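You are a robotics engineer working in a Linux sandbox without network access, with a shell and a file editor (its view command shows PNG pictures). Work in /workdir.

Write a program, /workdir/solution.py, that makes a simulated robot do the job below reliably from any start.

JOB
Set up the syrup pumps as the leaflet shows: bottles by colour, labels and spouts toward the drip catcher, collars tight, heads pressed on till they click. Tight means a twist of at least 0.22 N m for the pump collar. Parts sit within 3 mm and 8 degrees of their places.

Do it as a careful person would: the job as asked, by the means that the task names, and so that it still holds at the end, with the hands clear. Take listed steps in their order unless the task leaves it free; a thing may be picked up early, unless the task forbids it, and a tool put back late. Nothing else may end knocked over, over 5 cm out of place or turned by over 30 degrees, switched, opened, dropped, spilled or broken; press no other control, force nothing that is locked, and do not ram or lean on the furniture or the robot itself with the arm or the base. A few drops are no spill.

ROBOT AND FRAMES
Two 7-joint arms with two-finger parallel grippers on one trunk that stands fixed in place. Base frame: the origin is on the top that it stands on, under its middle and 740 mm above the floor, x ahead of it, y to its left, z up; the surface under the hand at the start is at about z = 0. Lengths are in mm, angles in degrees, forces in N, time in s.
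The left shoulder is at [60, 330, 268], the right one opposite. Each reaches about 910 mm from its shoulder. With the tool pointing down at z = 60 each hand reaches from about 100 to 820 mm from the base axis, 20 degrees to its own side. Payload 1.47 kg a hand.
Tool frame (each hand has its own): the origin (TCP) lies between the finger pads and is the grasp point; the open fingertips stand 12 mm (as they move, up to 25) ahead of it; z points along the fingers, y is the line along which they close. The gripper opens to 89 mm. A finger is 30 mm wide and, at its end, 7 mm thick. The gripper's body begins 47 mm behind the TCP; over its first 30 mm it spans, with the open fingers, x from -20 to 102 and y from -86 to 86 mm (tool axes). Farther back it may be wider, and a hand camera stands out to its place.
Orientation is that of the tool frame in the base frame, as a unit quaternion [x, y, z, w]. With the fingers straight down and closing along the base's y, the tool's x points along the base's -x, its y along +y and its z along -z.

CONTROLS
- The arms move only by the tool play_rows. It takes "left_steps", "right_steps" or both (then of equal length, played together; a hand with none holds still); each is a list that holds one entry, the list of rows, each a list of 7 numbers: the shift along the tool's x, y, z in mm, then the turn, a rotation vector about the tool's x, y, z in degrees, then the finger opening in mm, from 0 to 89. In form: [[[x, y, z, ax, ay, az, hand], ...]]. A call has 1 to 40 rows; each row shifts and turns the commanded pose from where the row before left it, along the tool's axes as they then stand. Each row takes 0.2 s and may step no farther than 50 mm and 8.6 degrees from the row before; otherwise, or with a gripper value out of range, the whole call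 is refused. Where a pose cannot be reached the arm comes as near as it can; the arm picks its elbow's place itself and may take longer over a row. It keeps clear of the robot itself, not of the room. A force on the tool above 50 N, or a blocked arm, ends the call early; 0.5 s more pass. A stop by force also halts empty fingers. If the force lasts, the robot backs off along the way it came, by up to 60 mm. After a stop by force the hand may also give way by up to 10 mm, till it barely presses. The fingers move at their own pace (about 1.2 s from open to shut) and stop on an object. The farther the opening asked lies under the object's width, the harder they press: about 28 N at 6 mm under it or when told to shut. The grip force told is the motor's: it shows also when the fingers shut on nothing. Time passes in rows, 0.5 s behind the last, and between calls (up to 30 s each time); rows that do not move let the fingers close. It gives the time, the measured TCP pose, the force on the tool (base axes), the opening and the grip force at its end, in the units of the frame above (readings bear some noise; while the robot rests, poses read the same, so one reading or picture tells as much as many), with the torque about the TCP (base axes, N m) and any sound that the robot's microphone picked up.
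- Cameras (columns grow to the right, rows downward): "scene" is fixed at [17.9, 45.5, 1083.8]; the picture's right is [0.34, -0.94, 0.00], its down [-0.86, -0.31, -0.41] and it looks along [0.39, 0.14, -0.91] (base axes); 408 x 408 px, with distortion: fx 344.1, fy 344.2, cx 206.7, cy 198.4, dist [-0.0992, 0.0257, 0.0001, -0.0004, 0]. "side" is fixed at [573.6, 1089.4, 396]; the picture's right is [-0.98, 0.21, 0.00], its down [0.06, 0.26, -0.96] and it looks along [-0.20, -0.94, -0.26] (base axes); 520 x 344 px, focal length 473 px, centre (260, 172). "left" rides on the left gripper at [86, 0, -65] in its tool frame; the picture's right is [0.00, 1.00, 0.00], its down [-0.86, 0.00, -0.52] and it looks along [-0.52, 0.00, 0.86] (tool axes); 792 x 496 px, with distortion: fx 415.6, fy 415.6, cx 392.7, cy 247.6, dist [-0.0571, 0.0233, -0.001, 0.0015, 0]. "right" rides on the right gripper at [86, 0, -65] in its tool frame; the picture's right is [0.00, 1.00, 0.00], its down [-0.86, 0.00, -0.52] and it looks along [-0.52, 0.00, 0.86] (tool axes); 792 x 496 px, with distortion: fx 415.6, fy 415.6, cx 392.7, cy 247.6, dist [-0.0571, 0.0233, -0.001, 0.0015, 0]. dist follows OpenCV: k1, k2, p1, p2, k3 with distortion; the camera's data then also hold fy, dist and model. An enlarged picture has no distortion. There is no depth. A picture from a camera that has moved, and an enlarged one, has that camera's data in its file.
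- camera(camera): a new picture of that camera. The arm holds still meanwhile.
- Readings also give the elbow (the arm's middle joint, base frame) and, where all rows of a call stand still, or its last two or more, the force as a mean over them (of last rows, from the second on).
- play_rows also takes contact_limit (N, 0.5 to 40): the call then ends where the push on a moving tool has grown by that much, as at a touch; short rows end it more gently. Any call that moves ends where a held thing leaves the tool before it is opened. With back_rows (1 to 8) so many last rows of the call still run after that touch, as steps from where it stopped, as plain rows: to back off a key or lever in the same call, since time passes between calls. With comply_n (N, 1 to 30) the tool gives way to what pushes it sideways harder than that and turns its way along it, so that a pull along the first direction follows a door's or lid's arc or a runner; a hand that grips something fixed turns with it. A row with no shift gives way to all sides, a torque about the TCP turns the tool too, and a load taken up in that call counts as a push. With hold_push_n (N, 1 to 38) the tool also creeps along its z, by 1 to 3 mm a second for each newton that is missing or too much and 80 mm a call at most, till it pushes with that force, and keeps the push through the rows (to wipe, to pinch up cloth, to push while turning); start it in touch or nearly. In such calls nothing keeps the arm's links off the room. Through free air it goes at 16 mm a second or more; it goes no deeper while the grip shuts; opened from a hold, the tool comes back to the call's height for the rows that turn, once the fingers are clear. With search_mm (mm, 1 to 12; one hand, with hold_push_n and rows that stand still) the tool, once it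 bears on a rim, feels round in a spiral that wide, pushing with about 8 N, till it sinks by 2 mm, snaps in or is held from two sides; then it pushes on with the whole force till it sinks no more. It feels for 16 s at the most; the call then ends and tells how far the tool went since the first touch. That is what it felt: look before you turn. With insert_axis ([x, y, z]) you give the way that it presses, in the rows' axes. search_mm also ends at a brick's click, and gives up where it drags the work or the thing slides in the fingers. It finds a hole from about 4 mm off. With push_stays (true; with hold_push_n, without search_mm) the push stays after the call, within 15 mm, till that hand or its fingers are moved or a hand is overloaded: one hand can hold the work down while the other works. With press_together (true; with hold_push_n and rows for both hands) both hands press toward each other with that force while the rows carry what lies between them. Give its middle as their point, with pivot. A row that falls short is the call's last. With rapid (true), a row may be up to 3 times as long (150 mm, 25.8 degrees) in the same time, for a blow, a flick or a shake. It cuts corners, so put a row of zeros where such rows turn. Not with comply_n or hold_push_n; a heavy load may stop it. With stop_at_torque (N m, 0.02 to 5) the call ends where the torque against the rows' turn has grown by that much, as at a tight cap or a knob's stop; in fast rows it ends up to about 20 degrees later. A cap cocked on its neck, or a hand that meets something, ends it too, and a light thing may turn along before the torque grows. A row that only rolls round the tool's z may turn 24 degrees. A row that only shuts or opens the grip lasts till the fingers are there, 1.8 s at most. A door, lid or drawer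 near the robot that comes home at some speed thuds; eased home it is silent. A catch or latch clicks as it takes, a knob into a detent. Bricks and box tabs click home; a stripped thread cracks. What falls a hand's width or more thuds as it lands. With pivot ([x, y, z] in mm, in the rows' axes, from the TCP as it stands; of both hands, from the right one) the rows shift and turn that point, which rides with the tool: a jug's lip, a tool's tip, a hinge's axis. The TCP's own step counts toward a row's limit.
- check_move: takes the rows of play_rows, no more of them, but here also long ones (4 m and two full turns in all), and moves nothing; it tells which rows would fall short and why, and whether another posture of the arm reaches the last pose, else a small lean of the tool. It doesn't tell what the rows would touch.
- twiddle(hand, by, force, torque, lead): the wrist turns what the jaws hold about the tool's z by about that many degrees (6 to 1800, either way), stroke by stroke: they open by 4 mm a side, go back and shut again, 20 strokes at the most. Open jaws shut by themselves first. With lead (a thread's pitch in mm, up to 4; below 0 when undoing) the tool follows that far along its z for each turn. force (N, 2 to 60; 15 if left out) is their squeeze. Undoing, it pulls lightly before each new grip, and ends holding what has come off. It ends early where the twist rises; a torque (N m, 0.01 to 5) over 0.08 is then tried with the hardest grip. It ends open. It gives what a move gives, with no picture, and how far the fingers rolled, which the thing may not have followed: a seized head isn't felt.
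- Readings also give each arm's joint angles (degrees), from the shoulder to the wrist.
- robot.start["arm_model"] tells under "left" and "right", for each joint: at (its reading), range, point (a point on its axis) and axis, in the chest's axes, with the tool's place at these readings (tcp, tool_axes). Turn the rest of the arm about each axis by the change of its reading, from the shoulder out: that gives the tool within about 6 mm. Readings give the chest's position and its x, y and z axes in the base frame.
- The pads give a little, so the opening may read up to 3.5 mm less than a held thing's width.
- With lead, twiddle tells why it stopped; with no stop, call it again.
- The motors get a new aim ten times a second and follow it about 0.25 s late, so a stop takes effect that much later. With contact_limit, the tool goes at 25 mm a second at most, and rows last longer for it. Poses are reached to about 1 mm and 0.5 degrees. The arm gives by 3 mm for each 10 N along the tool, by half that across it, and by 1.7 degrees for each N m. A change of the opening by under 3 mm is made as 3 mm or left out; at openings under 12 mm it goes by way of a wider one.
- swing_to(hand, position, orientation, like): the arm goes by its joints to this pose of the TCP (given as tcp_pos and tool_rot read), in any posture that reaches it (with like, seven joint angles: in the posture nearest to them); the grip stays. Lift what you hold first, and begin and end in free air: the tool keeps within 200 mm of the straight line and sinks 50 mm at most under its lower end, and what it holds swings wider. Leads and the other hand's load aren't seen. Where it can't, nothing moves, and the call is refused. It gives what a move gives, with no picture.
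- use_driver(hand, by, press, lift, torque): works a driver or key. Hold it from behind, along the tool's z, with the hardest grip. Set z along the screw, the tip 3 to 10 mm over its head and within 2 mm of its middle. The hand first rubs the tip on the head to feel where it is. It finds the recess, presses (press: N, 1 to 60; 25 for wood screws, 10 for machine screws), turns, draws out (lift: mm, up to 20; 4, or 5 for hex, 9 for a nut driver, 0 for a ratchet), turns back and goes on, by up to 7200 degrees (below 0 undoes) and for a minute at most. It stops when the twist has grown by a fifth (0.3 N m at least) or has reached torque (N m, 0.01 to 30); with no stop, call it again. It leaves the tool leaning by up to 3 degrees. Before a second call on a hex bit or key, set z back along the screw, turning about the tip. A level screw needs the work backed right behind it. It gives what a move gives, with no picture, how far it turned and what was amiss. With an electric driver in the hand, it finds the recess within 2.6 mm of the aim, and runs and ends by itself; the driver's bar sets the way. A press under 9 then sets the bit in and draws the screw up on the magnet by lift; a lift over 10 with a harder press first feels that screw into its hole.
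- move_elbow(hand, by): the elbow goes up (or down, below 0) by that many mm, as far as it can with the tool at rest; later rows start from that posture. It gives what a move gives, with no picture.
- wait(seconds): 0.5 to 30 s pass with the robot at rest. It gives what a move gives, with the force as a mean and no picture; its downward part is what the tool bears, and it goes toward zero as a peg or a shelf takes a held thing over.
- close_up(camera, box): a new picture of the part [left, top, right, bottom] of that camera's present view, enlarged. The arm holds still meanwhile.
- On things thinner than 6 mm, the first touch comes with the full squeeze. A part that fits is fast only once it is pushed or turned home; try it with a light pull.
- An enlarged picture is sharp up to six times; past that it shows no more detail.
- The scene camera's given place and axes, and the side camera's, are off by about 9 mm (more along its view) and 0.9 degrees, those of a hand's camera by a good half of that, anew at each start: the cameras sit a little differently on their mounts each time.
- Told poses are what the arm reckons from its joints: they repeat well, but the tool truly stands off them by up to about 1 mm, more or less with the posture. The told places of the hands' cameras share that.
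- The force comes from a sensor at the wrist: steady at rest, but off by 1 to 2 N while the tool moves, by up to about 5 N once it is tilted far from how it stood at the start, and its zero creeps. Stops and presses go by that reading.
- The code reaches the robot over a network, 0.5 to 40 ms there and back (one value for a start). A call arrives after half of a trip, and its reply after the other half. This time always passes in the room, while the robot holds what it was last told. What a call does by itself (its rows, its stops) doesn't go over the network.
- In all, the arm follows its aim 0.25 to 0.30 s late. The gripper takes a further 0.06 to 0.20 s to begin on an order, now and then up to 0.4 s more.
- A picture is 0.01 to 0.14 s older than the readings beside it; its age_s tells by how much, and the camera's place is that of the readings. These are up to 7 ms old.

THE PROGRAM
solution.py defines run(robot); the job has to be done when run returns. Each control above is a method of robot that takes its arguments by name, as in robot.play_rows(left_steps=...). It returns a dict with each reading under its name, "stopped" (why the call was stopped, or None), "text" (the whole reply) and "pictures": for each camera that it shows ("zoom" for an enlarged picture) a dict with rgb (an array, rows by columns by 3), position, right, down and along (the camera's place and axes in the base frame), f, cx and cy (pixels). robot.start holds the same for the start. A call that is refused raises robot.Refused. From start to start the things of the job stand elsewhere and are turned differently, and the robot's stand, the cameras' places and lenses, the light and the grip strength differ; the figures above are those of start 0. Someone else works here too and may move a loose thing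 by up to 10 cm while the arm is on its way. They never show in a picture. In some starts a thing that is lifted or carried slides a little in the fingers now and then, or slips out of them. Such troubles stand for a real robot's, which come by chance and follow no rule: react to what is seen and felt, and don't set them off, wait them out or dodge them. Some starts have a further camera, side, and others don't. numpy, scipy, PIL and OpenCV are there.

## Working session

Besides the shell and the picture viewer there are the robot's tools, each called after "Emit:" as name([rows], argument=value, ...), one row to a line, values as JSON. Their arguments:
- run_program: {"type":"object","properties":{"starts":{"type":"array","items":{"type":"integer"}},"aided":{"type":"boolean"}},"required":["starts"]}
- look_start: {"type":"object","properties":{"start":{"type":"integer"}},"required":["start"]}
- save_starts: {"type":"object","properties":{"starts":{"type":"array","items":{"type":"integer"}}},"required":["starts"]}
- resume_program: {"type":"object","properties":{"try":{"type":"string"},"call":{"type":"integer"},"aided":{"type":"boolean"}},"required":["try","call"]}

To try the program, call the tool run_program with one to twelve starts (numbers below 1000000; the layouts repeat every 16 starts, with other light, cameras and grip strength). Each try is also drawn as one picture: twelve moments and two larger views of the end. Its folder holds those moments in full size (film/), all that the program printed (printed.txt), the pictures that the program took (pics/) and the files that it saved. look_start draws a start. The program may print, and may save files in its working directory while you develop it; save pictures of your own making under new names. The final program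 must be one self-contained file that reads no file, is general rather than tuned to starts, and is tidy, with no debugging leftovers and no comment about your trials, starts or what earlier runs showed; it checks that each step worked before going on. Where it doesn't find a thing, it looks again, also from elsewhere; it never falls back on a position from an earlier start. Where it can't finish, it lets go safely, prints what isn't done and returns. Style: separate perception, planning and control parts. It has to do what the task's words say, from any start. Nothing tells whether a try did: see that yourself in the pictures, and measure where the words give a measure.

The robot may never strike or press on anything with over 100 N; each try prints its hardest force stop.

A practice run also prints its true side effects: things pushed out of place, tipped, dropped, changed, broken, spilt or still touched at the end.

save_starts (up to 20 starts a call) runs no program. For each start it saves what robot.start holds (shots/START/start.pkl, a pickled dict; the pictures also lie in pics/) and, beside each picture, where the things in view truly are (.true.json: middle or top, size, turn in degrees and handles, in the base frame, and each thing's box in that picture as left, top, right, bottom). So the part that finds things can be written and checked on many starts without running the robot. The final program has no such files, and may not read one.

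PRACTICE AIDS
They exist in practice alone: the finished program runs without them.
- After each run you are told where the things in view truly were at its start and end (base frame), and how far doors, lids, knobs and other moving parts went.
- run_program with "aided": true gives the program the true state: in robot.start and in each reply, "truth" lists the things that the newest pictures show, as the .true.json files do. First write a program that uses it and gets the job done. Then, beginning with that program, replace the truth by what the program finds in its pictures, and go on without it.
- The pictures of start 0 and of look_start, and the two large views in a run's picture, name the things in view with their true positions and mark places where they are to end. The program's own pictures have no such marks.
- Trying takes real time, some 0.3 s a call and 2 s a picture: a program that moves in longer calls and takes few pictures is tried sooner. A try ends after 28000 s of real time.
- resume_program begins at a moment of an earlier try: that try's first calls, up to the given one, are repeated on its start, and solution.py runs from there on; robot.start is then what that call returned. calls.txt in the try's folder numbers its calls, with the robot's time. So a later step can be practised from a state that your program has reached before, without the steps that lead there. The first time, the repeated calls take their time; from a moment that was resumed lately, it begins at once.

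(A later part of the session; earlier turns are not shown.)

View /workdir/v/m.png

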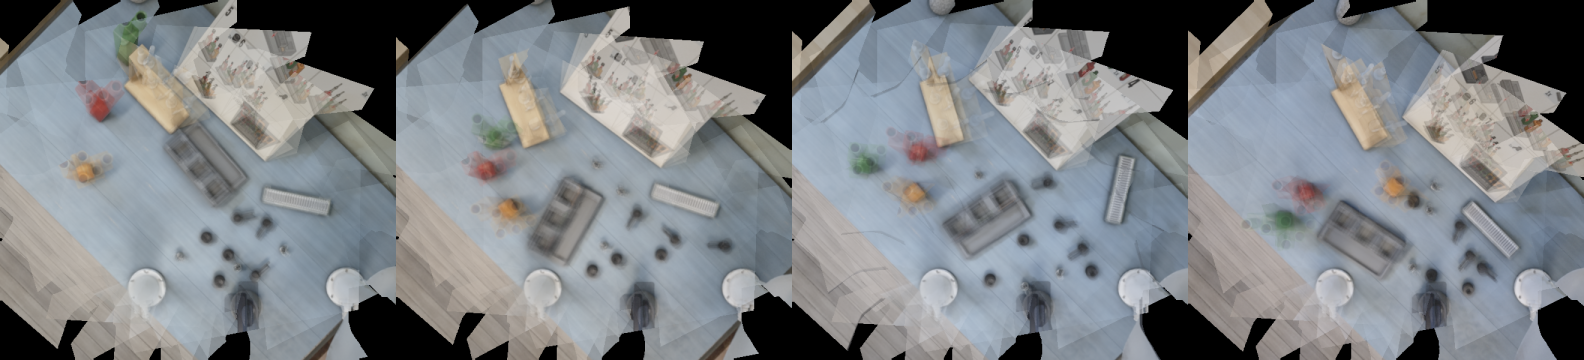

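```bash
cd /workdir && ls && wc -l src/*.py && cat src/a_geometry.py src/b_models.py
```

```text
ba.py
build.py
dev.py
fake.py
geo.py
meas.py
mont.py
pics
runs
shots
solution.py
src
start0
truths.py
v
x
   90 src/a_geometry.py
  248 src/b_models.py
  277 src/c_vision.py
   71 src/d_chart.py
   32 src/d_survey.py
  251 src/e_plan.py
  154 src/f_control.py
   94 src/g_job.py
   66 src/x_base.py
   89 src/z_debug.py
 1372 total
"""Sets up the syrup station as its leaflet shows.

The parts of this file: geometry, models of the things, perception, planning,
control, and the job itself. Lengths are in mm, angles in degrees, forces in N.
A pose is a 4 x 4 matrix.
"""
import itertools
from dataclasses import dataclass, field
from functools import cached_property

import cv2
import numpy as np
from scipy import ndimage
from scipy.optimize import least_squares
from scipy.spatial.transform import Rotation
from scipy.stats import qmc


# =============================================================================
# Geometry
# =============================================================================

UP = np.array([0.0, 0.0, 1.0])
inverse = np.linalg.inv
length = np.linalg.norm


def unit(vectors):
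    vectors = np.asarray(vectors, float)
    return vectors / np.maximum(length(vectors, axis=-1, keepdims=True), 1e-9)


def twist(x=0.0, y=0.0, z=0.0, about_x=0.0, about_y=0.0, about_z=0.0):
    """The pose of a shift and a rotation vector."""
    pose = np.eye(4)
    pose[:3, :3] = cv2.Rodrigues(np.radians([about_x, about_y, about_z], dtype=float))[0]
    pose[:3, 3] = x, y, z
    return pose


def untwist(pose):
    """The shift and the rotation vector of a pose."""
    return np.r_[pose[:3, 3], Rotation.from_matrix(pose[:3, :3]).as_rotvec(degrees=True)]


def upright(x, y, z=0.0, yaw=0.0):
    return twist(x, y, z, about_z=yaw)


def raised(pose, by):
    return twist(z=by) @ pose


def mapped(pose, points):
    return np.asarray(points, float) @ pose[:3, :3].T + pose[:3, 3]


def heading(vector):
    return np.degrees(np.arctan2(vector[1], vector[0]))


def direction(yaw):
    return np.array([np.cos(np.radians(yaw)), np.sin(np.radians(yaw)), 0.0])


def yaw_of(pose):
    return heading(pose[:3, 0])


def tilt_of(pose):
    return np.degrees(np.arccos(np.clip(pose[2, 2], -1.0, 1.0)))


def wrapped(angle, period=360.0):
    return (angle + period / 2) % period - period / 2


def apart(first, second):
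    """The level distance between two poses."""
    return length(first[:2, 3] - second[:2, 3])


def lattice(*axes):
    """All combinations of the values on the axes, one to a row."""
    return np.stack(np.meshgrid(*axes, indexing="ij"), -1).reshape(-1, len(axes)).astype(float)


def spaced(low, high, step):
    return np.linspace(low, high, int(np.ceil(abs(high - low) / step)) + 1)


# =============================================================================
# Models of the things
# =============================================================================
# An edge sample is a row of seven numbers: a point, the direction across the
# edge toward its outside, and a sign: 1 if the outside is the brighter side,
# -1 if it is the darker one, 0 if it may be either.

def samples(points, outward, sign):
    points = np.atleast_2d(points)
    return np.c_[points, np.broadcast_to(outward, points.shape), np.full(len(points), sign)]


def between(start, end, step):
    count = max(1, int(length(np.subtract(end, start)) / step))
    return np.asarray(start) + np.outer((np.arange(count) + 0.5) / count, np.subtract(end, start))


def spokes(count):
    angles = np.arange(count) * 2 * np.pi / count
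    return np.c_[np.cos(angles), np.sin(angles), np.zeros(count)]


class Line:
    """A straight edge that shows on a surface."""

    def __init__(self, start, end, outward, sign=0, step=6.0):
        self.points, self.sign = between(start, end, step), sign
        self.outward = np.asarray(outward, float)
        self.along = unit(np.subtract(end, start))

    def edges(self, eye):
        across = unit(np.cross(self.along, eye - self.points))
        return samples(self.points, across * np.sign(across @ self.outward)[:, None], self.sign)


class Ring:
    """A level circle that shows on a surface."""

    def __init__(self, radius, z, sign=0, count=36):
        self.outward, self.sign = spokes(count), sign
        self.points = self.outward * radius + UP * z

    def edges(self, eye):
        across = unit(np.cross(np.cross(UP, self.outward), eye - self.points))
        side = np.sign(np.sum(across * self.outward, axis=1))
        return samples(self.points, across * side[:, None], self.sign)


def frame(xs, ys, z, sign=0, step=6.0):
    """The four lines of a level rectangle: low y, high y, low x, high x."""
    lines = [Line((xs[0] + 2, y, z), (xs[1] - 2, y, z), (0, out, 0), sign, step)
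             for y, out in zip(ys, (-1, 1))]
    return lines + [Line((x, ys[0] + 2, z), (x, ys[1] - 2, z), (out, 0, 0), sign, min(step, 5.0))
                    for x, out in zip(xs, (-1, 1))]


class Block:
    """A box with rounded edges."""

    def __init__(self, xs, ys, zs, bevel=0.0, sign=0, step=4.0):
        low, high = np.array([xs, ys, zs], float).T
        self.middle, self.half = (low + high) / 2, (high - low) / 2 - bevel
        self.bevel, self.sign, self.step = bevel, sign, step

    def distance(self, points):
        over = np.abs(points - self.middle) - self.half
        return length(np.maximum(over, 0), axis=-1) + np.minimum(over.max(-1), 0) - self.bevel

    def surface(self, step):
        axes = [spaced(-half, half, step) for half in self.half + 0.7 * self.bevel]
        points = lattice(*axes)
        return points[(np.abs(points) >= np.abs(points).max(0) - 1e-6).any(1)] + self.middle

    def edges(self, eye):
        """The outline as seen from the eye."""
        found = [np.zeros((0, 7))]
        for axis, first, second in itertools.product(range(3), (-1, 1), (-1, 1)):
            along, one, other = np.roll(np.eye(3), -axis, axis=0) * [[1], [first], [second]]
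            middle = self.middle + (one + other) * self.half
            points = between(middle - along * self.half, middle + along * self.half, self.step)
            sight = eye - middle
            if (sight @ one > 0) != (sight @ other > 0):
                across = unit(np.cross(along, sight))
                across *= np.sign(across @ (one + other))
                found.append(samples(points + across * self.bevel, across, self.sign))
        return np.vstack(found)


class Lathe:
    """A solid of revolution about z. Its profile lists (radius, z) from the bottom up."""

    def __init__(self, profile, sign=0, step=2.0):
        self.profile = np.array([(0, profile[0][1]), *profile, (0, profile[-1][1])], float)
        self.sign, self.step = sign, step
        self.sides = np.diff(self.profile, axis=0)
        self.normals = unit(self.sides[:, ::-1] * [1, -1])

    def distance(self, points):
        radius, z = length(points[..., :2], axis=-1), points[..., 2]
        offset = np.stack([radius, z], -1)[..., None, :] - self.profile[:-1]
        share = np.clip(np.sum(offset * self.sides, -1) / np.sum(self.sides ** 2, -1), 0, 1)
        gap = length(offset - share[..., None] * self.sides, axis=-1).min(-1)
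        inside = radius < np.interp(z, self.profile[:, 1], self.profile[:, 0], left=0, right=0)
        return np.where(inside, -gap, gap)

    def surface(self, step):
        corners = self.profile[1:-1]
        rings = [*corners, *(point for pair in itertools.pairwise(corners)
                             if length(pair[1] - pair[0]) > step for point in between(*pair, step))]
        return np.vstack([spokes(max(6, int(7 * radius / step))) * radius + UP * z for radius, z in rings])

    def edges(self, eye):
        """The outline as seen from the eye: parts of the rims, and lines down the sides."""
        found = [np.zeros((0, 7))]
        for (radius, z), below, above in zip(self.profile[1:-1], self.normals, self.normals[1:]):
            if below[0] * above[1] - below[1] * above[0] <= 0:
                continue
            rim = Ring(radius, z, count=max(16, int(6.3 * radius / self.step)))
            sight = eye - rim.points
            faces = [rim.outward * normal[0] + UP * normal[1] for normal in (below, above)]
            turned = (np.sum(faces[0] * sight, 1) > 0) != (np.sum(faces[1] * sight, 1) > 0)
            across = unit(np.cross(np.cross(UP, rim.outward), sight))
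            across *= np.sign(np.sum(across * (faces[0] + faces[1]), 1))[:, None]
            found.append(samples(rim.points, across, self.sign)[turned])
        for start, end, normal in zip(self.profile, self.profile[1:], self.normals):
            if end[1] - start[1] < 1.5 * self.step:
                continue
            cosine = (start[0] - normal[1] / normal[0] * (eye[2] - start[1])) / max(length(eye[:2]), 1e-6)
            if abs(cosine) < 1:
                for side in (-1, 1):
                    spoke = direction(heading(eye) + side * np.degrees(np.arccos(cosine)))
                    points = between(spoke * start[0] + UP * start[1], spoke * end[0] + UP * end[1], self.step)
                    found.append(samples(points, spoke * normal[0] + UP * normal[1], self.sign))
        return np.vstack(found)


class Shape:
    """Solids that take up room, and the edges by which the whole is known in a picture."""

    def __init__(self, solids, marks=(), outlined=True):
        self.solids = list(solids)
        self.features = list(marks) + (self.solids if outlined else [])
        self.points = np.vstack([solid.surface(12.0) for solid in self.solids])
        self.middle = (self.points.min(0) + self.points.max(0)) / 2
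        self.radius = length(self.points - self.middle, axis=1).max()
        self.height = self.points[:, 2].max()

    def distance(self, points):
        return np.min([solid.distance(points) for solid in self.solids], axis=0)

    def edges(self, eye):
        return np.vstack([feature.edges(eye) for feature in self.features])


@dataclass(eq=False)
class Thing:
    """A shape at a pose. The parts stand on z = 0 of their own frame and face toward its -y."""
    name: str
    shape: Shape
    pose: np.ndarray
    colour: str = ""

    def at(self, pose):
        return Thing(self.name, self.shape, pose, self.colour)

    def distance(self, points):
        return self.shape.distance(mapped(inverse(self.pose), points))

    @property
    def middle(self):
        return mapped(self.pose, self.shape.middle)


POCKETS_X, POCKET_Y, POCKET_HALF, POCKET_FLOOR, CADDY_TOP = (-85.0, 0.0, 85.0), 32.5, 25.5, 10.0, 34.0
TRAY_Y, TRAY_FLOOR, TRAY_RIM = -37.5, 8.0, 14.0
LEAFLET_COLOURS = ("red", "green", "orange")

CADDY = Shape(
    [Block((-130, 130), (-72.5, -2.5), (0, TRAY_RIM)), Block((-130, 130), (-2.5, 72.5), (0, CADDY_TOP))],
    [line for x in POCKETS_X for line in frame((x - POCKET_HALF, x + POCKET_HALF),
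                                               (POCKET_Y - POCKET_HALF, POCKET_Y + POCKET_HALF), CADDY_TOP, 1, 5.0)]
    + frame((-110.5, 110.5), (TRAY_Y - 25.5, TRAY_Y + 25.5), TRAY_RIM, 1, 9.0)
    + frame((-130, 130), (-2.5, 72.5), CADDY_TOP, 0, 10.0)
    + frame((-130, 130), (-72.5, -2.5), TRAY_RIM, 0, 10.0)[::2]
    + frame((-130, 130), (-72.5, -2.5), TRAY_RIM, 0, 10.0)[3:],
    outlined=False)

SLOT_PITCH, CATCHER_TOP = 210 / 26, 16.6
SLOTS_X = (np.arange(26) - 12.5) * SLOT_PITCH
CATCHER_PAN = Block((-110, 110), (-25, 25), (0, CATCHER_TOP), 1.0, step=8.0)
CATCHER_GRID = frame((-105, 105), (-20, 20), CATCHER_TOP, 0, 8.0)
CATCHER = Shape(
    [CATCHER_PAN],
    CATCHER_GRID
    + [Line((x + side * 1.6, -13, CATCHER_TOP), (x + side * 1.6, 13, CATCHER_TOP), (side, 0, 0), 1, 12.0)
       for x in SLOTS_X for side in (-1, 1)]
    + [Line((x - 1, side * 15.2, CATCHER_TOP), (x + 1, side * 15.2, CATCHER_TOP), (0, side, 0), 1)
       for x in SLOTS_X for side in (-1, 1)],
    outlined=False)

SHOULDER_Z, NECK_Z = 106.0, 128.0
BOTTLE = Shape([Block((-25, 25), (-25, 25), (0, SHOULDER_Z), 4.5),
                Lathe([(14, SHOULDER_Z), (14, NECK_Z - 0.5), (13.5, NECK_Z)])],
               [Ring(10.2, NECK_Z - 0.3, 1)])

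FLANGE_Z, RACK_TOP = 111.0, 128.0
BODY = Shape([Lathe([(3.1, 0), (3.1, 66), (9.4, 76), (9.4, FLANGE_Z), (13.5, FLANGE_Z), (13.5, 113),
                     (7.5, 113), (7.5, 126), (5, 128), (5, 161.5), (3.7, 163)])])

COLLAR = Shape([Lathe([(18.4, 0), (18.4, 19), (17.8, 19.6)], sign=1)], [Ring(8.2, 19.4, 1)])

SPRING = Shape([Lathe([(10.2, 0.5), (10.2, 23)], step=1.5)])

HEAD = Shape([Lathe([(12, 0), (12, 19.5), (16, 19.5), (16, 25), (14, 27)], sign=1),
              Block((-4.5, 4.5), (-56, -12), (17.2, 24.4), 1.0, sign=1, step=2.5)])

WALL = Shape([Block((-1200, 1200), (0, 24), (0, 900))])

RACK = Shape([Block((-112, 112), (-42, 42), (0, 10)), Block((-112, 112), (-22, 22), (0, RACK_TOP))])


def fingertips_ahead(opening):
    """How far the fingertips stand ahead of the TCP."""
    return float(np.interp(opening, [0, 21, 37, 56, 72, 89], [24, 24, 23.2, 20.8, 17, 11.5]))


def finger_solids(opening):
    """The fingers with their links, in the tool's frame."""
    tip, inner = fingertips_ahead(opening), opening / 2
    link_y, link_z = np.interp(opening, [10, 56, 89], [57, 77, 87]), np.interp(opening, [10, 56, 89], [-42, -55, -67])
    pieces = [((-15, 15), (inner, inner + 7), (tip - 40, tip)),
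              ((-11, 11), (inner + 7, inner + 13), (tip - 40, tip - 9)),
              ((-18, 18), (inner + 3, inner + 19), (tip - 52, tip - 36)),
              ((-15, 15), (inner + 10, link_y - 14), (link_z - 10, (link_z + tip - 38) / 2 + 6)),
              ((-15, 15), (link_y - 20, link_y), (link_z - 22, link_z + 10))]
    return [Block(xs, sorted(side * np.array(ys)), zs) for xs, ys, zs in pieces for side in (-1, 1)]


PALM = [Block((-21, 21), (-52, 52), (-80, -47)), Block((-38, 38), (-52, 52), (-150, -80), 8.0),
        Lathe([(48, -300), (48, -150)])]
CAMERA_MOUNT = [Block((66, 104), (-17, 17), (-86, -47)), Block((38, 80), (-7, 7), (-135, -86))]


POST = Shape([Lathe([(50, 0), (50, 45)]), Lathe([(38, 45), (38, 90)]), Block((-108, 75), (-27, 27), (88, 112), 3.0)])
MAST = Shape([Block((-17, 17), (-17, 17), (0, 700), 8.0)])
ARM_FOOT = Shape([Lathe([(65, 0), (65, 12)]), Lathe([(48, 12), (48, 150), (70, 170), (70, 330)])])
```

```bash
cd /workdir && cat src/c_vision.py src/d_chart.py src/d_survey.py
```

```text
# =============================================================================
# Perception: pictures, and fitting a model's edges to them
# =============================================================================

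def camera_pose(picture):
    axes = np.c_[picture["right"], picture["down"], picture["along"]]
    pose = np.eye(4)
    pose[:3, :3], pose[:3, 3] = Rotation.from_matrix(axes).as_matrix(), picture["position"]
    return pose


@dataclass(eq=False)
class Mount:
    """How a camera truly sits, as a correction to its told pose."""
    error: np.ndarray = field(default_factory=lambda: np.zeros(6))


class View:
    """A picture with its camera, and the things known to stand in its way."""

    def __init__(self, picture, mount, in_the_way=()):
        self.rgb, self.told, self.mount = picture["rgb"], camera_pose(picture), mount
        self.in_the_way = list(in_the_way)
        self.focal = np.array([picture["f"], picture.get("fy", picture["f"])])
        self.centre = np.array([picture["cx"], picture["cy"]])
        self.dist = np.array(picture.get("dist", np.zeros(5)), float)
        self.size = np.array(self.rgb.shape[1::-1])

    @property
    def pose(self):
        return self.told @ twist(*self.mount.error)

    @property
    def eye(self):
        return self.pose[:3, 3]

    @property
    def matrix(self):
        return np.array([[self.focal[0], 0, self.centre[0]], [0, self.focal[1], self.centre[1]], [0, 0, 1]])

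    @cached_property
    def tones(self):
        """The picture on a scale on which its grain is about the same in dark and light."""
        return 16 * np.sqrt(self.rgb.astype(np.float32) + 6)

    @cached_property
    def straightened(self):
        """The tones without the lens's distortion, and a mask of the pixels that nothing known covers."""
        free = np.ones(self.rgb.shape[:2], np.uint8)
        for thing in self.in_the_way:
            for solid in thing.shape.solids:
                points = mapped(thing.pose, solid.surface(6.0))
                points = points[mapped(inverse(self.pose), points)[:, 2] > 20]
                if len(points):
                    cv2.fillConvexPoly(free, cv2.convexHull(self.project(points).astype(np.int32)), 0)
        free = cv2.erode(free, np.ones((25, 25), np.uint8))
        return [cv2.undistort(image, self.matrix, self.dist) for image in (self.tones, free)]

    def project(self, points):
        local = mapped(inverse(self.pose), points)
        x, y = np.moveaxis(np.clip(local[..., :2] / np.maximum(local[..., 2:], 1e-3), -3, 3), -1, 0)
        k1, k2, p1, p2, k3 = self.dist
        square = x * x + y * y
        gain = 1 + square * (k1 + square * (k2 + square * k3))
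        bent = [x * gain + 2 * p1 * x * y + p2 * (square + 2 * x * x),
                y * gain + 2 * p2 * x * y + p1 * (square + 2 * y * y)]
        return np.stack(bent, -1) * self.focal + self.centre

    def rays(self, pixels):
        flat = cv2.undistortPoints(np.asarray(pixels, float).reshape(-1, 1, 2), self.matrix, self.dist)[:, 0]
        return np.c_[flat, np.ones(len(flat))] @ self.pose[:3, :3].T

    def on_level(self, pixels, z):
        rays = self.rays(pixels)
        return self.eye + rays * (z - self.eye[2]) / np.minimum(rays[:, 2:], -1e-3)

    def holds(self, pixels, margin=3):
        return ((pixels > margin) & (pixels < self.size - 1 - margin)).all(-1)

    def sees(self, points, things=()):
        """Which of the points are in the picture and hidden by none of the things."""
        seen = self.holds(self.project(points))
        for thing in (*things, *self.in_the_way):
            seen[seen] = ~hidden_by(thing, points[seen], self.eye)
        return seen


def hidden_by(thing, points, eye):
    """Follows the lines of sight from the points to the eye; tells which run into the thing."""
    to_local = inverse(thing.pose)
    points, eye = mapped(to_local, points), mapped(to_local, eye)
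    ways, ends = unit(eye - points), length(eye - points, axis=1)
    nearest = np.sum((thing.shape.middle - points) * ways, axis=1)
    miss = length(points + ways * nearest[:, None] - thing.shape.middle, axis=1)
    gone, ends = np.maximum(nearest - thing.shape.radius, 0.0), np.minimum(ends, nearest + thing.shape.radius)
    hidden = np.zeros(len(points), bool)
    going = np.flatnonzero((miss < thing.shape.radius + 2) & (gone < ends))
    while len(going):
        gap = thing.shape.distance(points[going] + ways[going] * gone[going, None])
        hidden[going] = gap < -0.3
        gone[going] += np.maximum(gap, 1.5)
        going = going[~hidden[going] & (gone[going] < ends[going])]
    return hidden


def read_pixels(image, pixels):
    """The image's values at pixel places of any array shape."""
    flat = pixels.reshape(-1, 2).astype(np.float32)
    padded = np.zeros((-(-len(flat) // 1024) * 1024 + 1024, 2), np.float32)
    padded[:len(flat)] = flat
    values = cv2.remap(image, padded.reshape(-1, 1024, 2), None, cv2.INTER_LINEAR, borderMode=cv2.BORDER_REPLICATE)
    return values.reshape(-1, *image.shape[2:])[:len(flat)].reshape(*pixels.shape[:-1], *image.shape[2:])


class Outline:
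    """The visible edge samples of a thing in one view, and what the picture shows across them."""

    def __init__(self, view, thing, others=()):
        edges = thing.shape.edges(mapped(inverse(thing.pose), view.eye))
        edges = edges[view.sees(mapped(thing.pose, edges[:, :3]), [thing, *others])]
        self.view, self.local, self.signs = view, edges[:, :3], edges[:, 6]
        points, outward = mapped(thing.pose, self.local), edges[:, 3:6] @ thing.pose[:3, :3].T
        self.pixels = view.project(points)
        along = unit(view.project(points + 0.1 * unit(np.cross(outward, view.eye - points))) - self.pixels)
        across = (view.project(points + 0.1 * outward) - self.pixels) * 10
        self.normals = unit(across - along * np.sum(across * along, 1, keepdims=True))
        self.scale = view.focal[0] / length(view.eye - thing.middle)

    def __len__(self):
        return len(self.local)

    def offsets(self, pose):
        """How far the samples move across their edges, in pixels, if the thing is at this pose."""
        return np.sum((self.view.project(mapped(pose, self.local)) - self.pixels) * self.normals, axis=1)

    def profiles(self, reach):
        """Offsets out to the reach, and how clear an edge (0 to 1) each sample has at each."""
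        step = max(0.5, reach / 80)
        blur = max(1.0, step, min(0.2 * self.scale, 1.6)) / step
        count, spare = int(np.ceil(reach / step)), int(5 * blur)
        offsets = np.arange(-count - spare, count + spare + 1) * step
        along = self.normals[:, ::-1] * [1, -1] * np.clip(0.35 * self.scale, 0.7, 2.0)
        pixels = (self.pixels[:, None, None] + offsets[:, None, None] * self.normals[:, None, None]
                  + np.arange(-2, 3)[:, None] * along[:, None, None])
        tones = read_pixels(self.view.tones, pixels).mean(2)
        slope = ndimage.gaussian_filter1d(tones, blur, axis=1, order=1) * blur * 2.5
        contrast = np.sqrt(np.mean(slope ** 2, axis=2))
        contrast *= slope.sum(2) * self.signs[:, None] >= 0
        contrast = np.maximum(contrast - 0.7 * ndimage.gaussian_filter1d(contrast, 4 * blur, axis=1), 0)
        clear = contrast / (contrast + 6) * self.view.holds(pixels[:, :, 2], 1)
        return offsets[spare:-spare], clear[:, spare:-spare]

    def nearest_edges(self, reach):
        """For each sample, the offset of the clearest edge within the reach, and how clear it is."""
        offsets, clear = self.profiles(reach + 1)
        peaks = (clear[:, 1:-1] >= clear[:, :-2]) & (clear[:, 1:-1] > clear[:, 2:])
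        liking = peaks * clear[:, 1:-1] * (1 - 0.35 * (offsets[1:-1] / (reach + 1)) ** 2)
        rows, best = np.arange(len(self)), liking.argmax(1) + 1
        before, here, after = (clear[rows, best + side] / (1 - clear[rows, best + side]) for side in (-1, 0, 1))
        part = 0.5 * (before - after) / np.minimum(before - 2 * here + after, -1e-6)
        found = liking.max(1) > 0
        return np.where(found, offsets[best] + part * (offsets[1] - offsets[0]), 0), clear[rows, best] * found


@dataclass
class Match:
    """Where a thing was found, the share of its edge samples that show there, and their number."""
    pose: np.ndarray
    share: float
    count: int

    def good(self, share=0.55, count=20):
        return self.share >= share and self.count >= count


SCATTER = 2 * qmc.Sobol(6, seed=0).random(8192) - 1
CLEAR_EDGE = 0.3


class Fitter:
    """Moves a thing in the axes of a frame till its edges lie on those in the views."""

    def __init__(self, thing, views, others=(), axes=None):
        self.thing, self.views, self.others = thing, views, [other for other in others if other is not thing]
        self.axes = thing.pose if axes is None else axes
        self.held = inverse(self.axes) @ thing.pose
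        self.change = np.zeros(6)

    def pose(self, change):
        return self.axes @ twist(*change) @ self.held

    def outlines(self):
        moved = self.thing.at(self.pose(self.change))
        return [outline for view in self.views if len(outline := Outline(view, moved, self.others))]

    def slopes(self, outline):
        return np.stack([outline.offsets(self.pose(self.change + 0.1 * axis)) * 10 for axis in np.eye(6)], 1)

    def search(self, spread):
        """Jumps to the best of many changes scattered within the spread."""
        free = np.count_nonzero(spread)
        count = {1: 128, 2: 1024, 3: 4096}.get(free, 8192)
        changes = np.zeros((count, 6))
        changes[1:, spread > 0] = SCATTER[1:count, :free] * spread[spread > 0]
        scores = -0.01 * np.sum((changes / np.maximum(spread, 1e-6)) ** 2, axis=1)
        for outline in self.outlines():
            moves = (self.slopes(outline) @ changes.T).astype(np.float32)
            offsets, clear = outline.profiles(np.abs(moves).max() + 1)
            step = offsets[1] - offsets[0]
            gap = 1.7 * moves.std() / count ** (1 / free) / step
            clear = ndimage.maximum_filter1d(clear, 2 * int(0.7 * gap) + 1, axis=1)
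            clear = ndimage.gaussian_filter1d(clear, max(0.5 * gap, 0.5), axis=1)
            scores += np.take_along_axis(clear, np.rint((moves - offsets[0]) / step).astype(int), 1).sum(0)
        self.change = self.change + changes[scores.argmax()]

    def settle(self, slack, reach):
        """One robust least-squares step toward the nearest edges; slack is how far each axis may be off."""
        slopes, misses, weights = [np.zeros((0, 6))], [np.zeros(0)], [np.zeros(0)]
        for outline in self.outlines():
            within = max(1.5, reach * outline.scale)
            offsets, clear = outline.nearest_edges(within)
            slopes.append(self.slopes(outline) / within)
            misses.append(offsets / within)
            weights.append(clear * (clear > CLEAR_EDGE / 2))
        slopes, misses, weights = np.vstack(slopes), np.concatenate(misses), np.concatenate(weights)
        stiffness, step = 1 / np.maximum(slack, 1e-4) ** 2, np.zeros(6)
        for _ in range(8):
            trust = weights / (1 + ((misses - slopes @ step) / 0.35) ** 2)
            step = np.linalg.solve(slopes.T * trust @ slopes + np.diag(stiffness),
                                   slopes.T * trust @ misses - stiffness * self.change)
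        self.change = self.change + step

    def match(self):
        shown = [np.zeros(0, bool)]
        for outline in self.outlines():
            within = max(1.2, 0.5 * outline.scale)
            offsets, clear = outline.nearest_edges(within)
            shown.append((clear > CLEAR_EDGE) & (np.abs(offsets) < within))
        shown = np.concatenate(shown)
        return Match(self.pose(self.change), float(shown.sum() / max(len(shown), 1)), len(shown))


def fit(thing, views, spread, slack=(0,) * 6, others=(), axes=None):
    """Finds the thing within the spread (three shifts, three turns) of its pose; it may also give by the slack."""
    fitter, spread = Fitter(thing, views, others, axes), np.array(spread, float)
    if spread.any():
        for share in (1.0, 0.3) if spread[:3].max() < 8 else (1.0, 0.35, 0.12):
            fitter.search(spread * share)
    for reach in (1.0, 0.6, 0.4):
        fitter.settle(np.maximum(spread, slack), reach)
    return fitter.match()


def calibrate(mount, views, caddy, others=()):
    """Finds the mount's error from several views of the caddy; returns the caddy's match."""
    seen_at = [fit(caddy, [view], (16, 16, 0, 0, 0, 4), (0, 0, 12, 1.5, 1.5, 0), others) for view in views]
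    pairs = [(view, found.pose) for view, found in zip(views, seen_at) if found.good(0.45, 60)]
    if len(pairs) < 3:
        return Match(caddy.pose, 0.0, 0)
    guess = np.r_[mount.error, caddy.pose[:2, 3], 0.0, yaw_of(caddy.pose)]
    expected = np.array([6, 6, 8, 1, 1, 1, 1e4, 1e4, 1, 1e4])
    for reach in (1.5, 2.5, 1.5):
        outlines = [Outline(view, caddy.at(pose), others) for view, pose in pairs]
        edges = [outline.nearest_edges(reach) for outline in outlines]

        def misses(values):
            mount.error = values[:6]
            pose = upright(*values[6:])
            return np.concatenate([(outline.offsets(pose) - offsets) * clear
                                   for outline, (offsets, clear) in zip(outlines, edges)] + [values / expected])

        guess = least_squares(misses, guess, loss="soft_l1", f_scale=0.3).x
        mount.error = guess[:6]
        pairs = [(view, upright(*guess[6:])) for view, _ in pairs]
    return Fitter(caddy.at(upright(*guess[6:])), [view for view, _ in pairs], others).match()



# =============================================================================
# Perception: searching the table
# =============================================================================

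TABLE_LOW, TABLE_HIGH = np.array([-180.0, -500.0]), np.array([1020.0, 820.0])


class Chart:
    """The table seen from above: a level grid on which pictures are laid. Columns run along x, rows along y."""

    def __init__(self, views, step, low=TABLE_LOW, high=TABLE_HIGH):
        self.views, self.step, self.low = views, step, np.asarray(low, float)
        self.size = tuple(int(count) for count in (np.asarray(high) - low) / step)

    def places(self, cells):
        """The level places of cells given as (column, row)."""
        return self.low + np.asarray(cells, float) * self.step

    def layers(self, z):
        """Each view laid on the level z, and the cells that it shows."""
        to_world = np.array([[self.step, 0, self.low[0]], [0, self.step, self.low[1]], [0, 0, z], [0, 0, 1]])
        for view in self.views:
            tones, free = view.straightened
            warp = view.matrix @ inverse(view.pose)[:3] @ to_world
            blur = 0.4 * self.step * view.focal[0] / (view.eye[2] - z)
            laid = [cv2.warpPerspective(image, warp, self.size, flags=cv2.INTER_LINEAR | cv2.WARP_INVERSE_MAP)
                    for image in (cv2.GaussianBlur(tones, None, blur), free)]
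            yield laid[0], cv2.erode(laid[1], np.ones((5, 5), np.uint8))

    def mean(self, z, measure):
        """The mean over the views of a measure of each layer; it counts less where few views show the cell."""
        total, count = 0.0, 0.3
        for tones, shown in self.layers(z):
            total, count = total + measure(tones) * shown, count + shown.astype(np.float32)
        return total / count

    def search(self, outline, z, yaws, most):
        """The poses, best first, at which edges on the level z run like those of the outline."""
        field = self.mean(z, edge_directions)
        best, turns = np.full(field.shape, -1.0, np.float32), np.zeros(field.shape)
        half = int(length(outline[:, :2], axis=1).max() / self.step) + 4
        for yaw in yaws:
            points, normals = (outline[:, first:first + 3] @ twist(about_z=yaw)[:3, :3].T for first in (0, 3))
            kernel = np.zeros((2 * half + 1,) * 2, complex)
            columns, rows = np.rint(points[:, :2] / self.step + half).astype(int).T
            np.add.at(kernel, (rows, columns), (normals[:, 0] + 1j * normals[:, 1]) ** 2 / len(points))
            score = sum(cv2.filter2D(part(field).astype(np.float32), -1, ndimage.gaussian_filter(part(kernel), 0.6))
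                        for part in (np.real, np.imag))
            turns[score > best] = yaw
            best = np.maximum(best, score)
        rows, columns = np.nonzero((best == ndimage.maximum_filter(best, int(30 / self.step))) & (best > 0.12))
        order = np.argsort(-best[rows, columns])[:most]
        NOTE("peaks", best[rows, columns][order])
        return [upright(*self.places((column, row)), 0, turns[row, column])
                for row, column in zip(rows[order], columns[order])]


def edge_directions(tones):
    """Complex numbers with twice the angle of each edge's normal; their size is near 1 on a clear edge."""
    slopes = cv2.Scharr(tones, -1, 1, 0, scale=1 / 16) + 1j * cv2.Scharr(tones, -1, 0, 1, scale=1 / 16)
    return np.mean(slopes ** 2, axis=2) / (np.mean(np.abs(slopes) ** 2, axis=2) + 9.0 ** 2)


def top_outline(shape, z):
    """The edge samples that lie about on the level z, as seen from above."""
    edges = shape.edges(UP * 5000)
    edges = edges[np.abs(edges[:, 2] - z) < 4]
    edges[:, 3:6] = unit(edges[:, 3:6] * [1, 1, 0])
    return edges


# =============================================================================
# Perception: what stands where on the table
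# =============================================================================

SEATS_Z = {"bottle": POCKET_FLOOR, "body": POCKET_FLOOR + NECK_Z - FLANGE_Z, "collar": 125.0, "spring": 144.6,
           "head": 170.0}


def seat(name, pocket):
    """A part's place in the caddy's frame."""
    if name == "catcher":
        return upright(0, TRAY_Y, TRAY_FLOOR)
    return upright(POCKETS_X[pocket], POCKET_Y, SEATS_Z[name])


class Bench:
    """What is known to be on the table. Placed parts are kept in the caddy's frame, so that they move with it."""

    def __init__(self):
        self.caddy, self.loose, self.fixtures, self.placed = None, [], [], {}

    def in_caddy(self, name, pocket):
        part = self.placed[name, pocket]
        return part.at(self.caddy.pose @ part.pose)

    def things(self, *without):
        """All that takes up room, but for these loose things or (name, pocket) places."""
        known = [self.caddy, *self.loose, *self.fixtures]
        return ([thing for thing in known if thing is not None and thing not in without]
                + [self.in_caddy(*key) for key in self.placed if key not in without])
```

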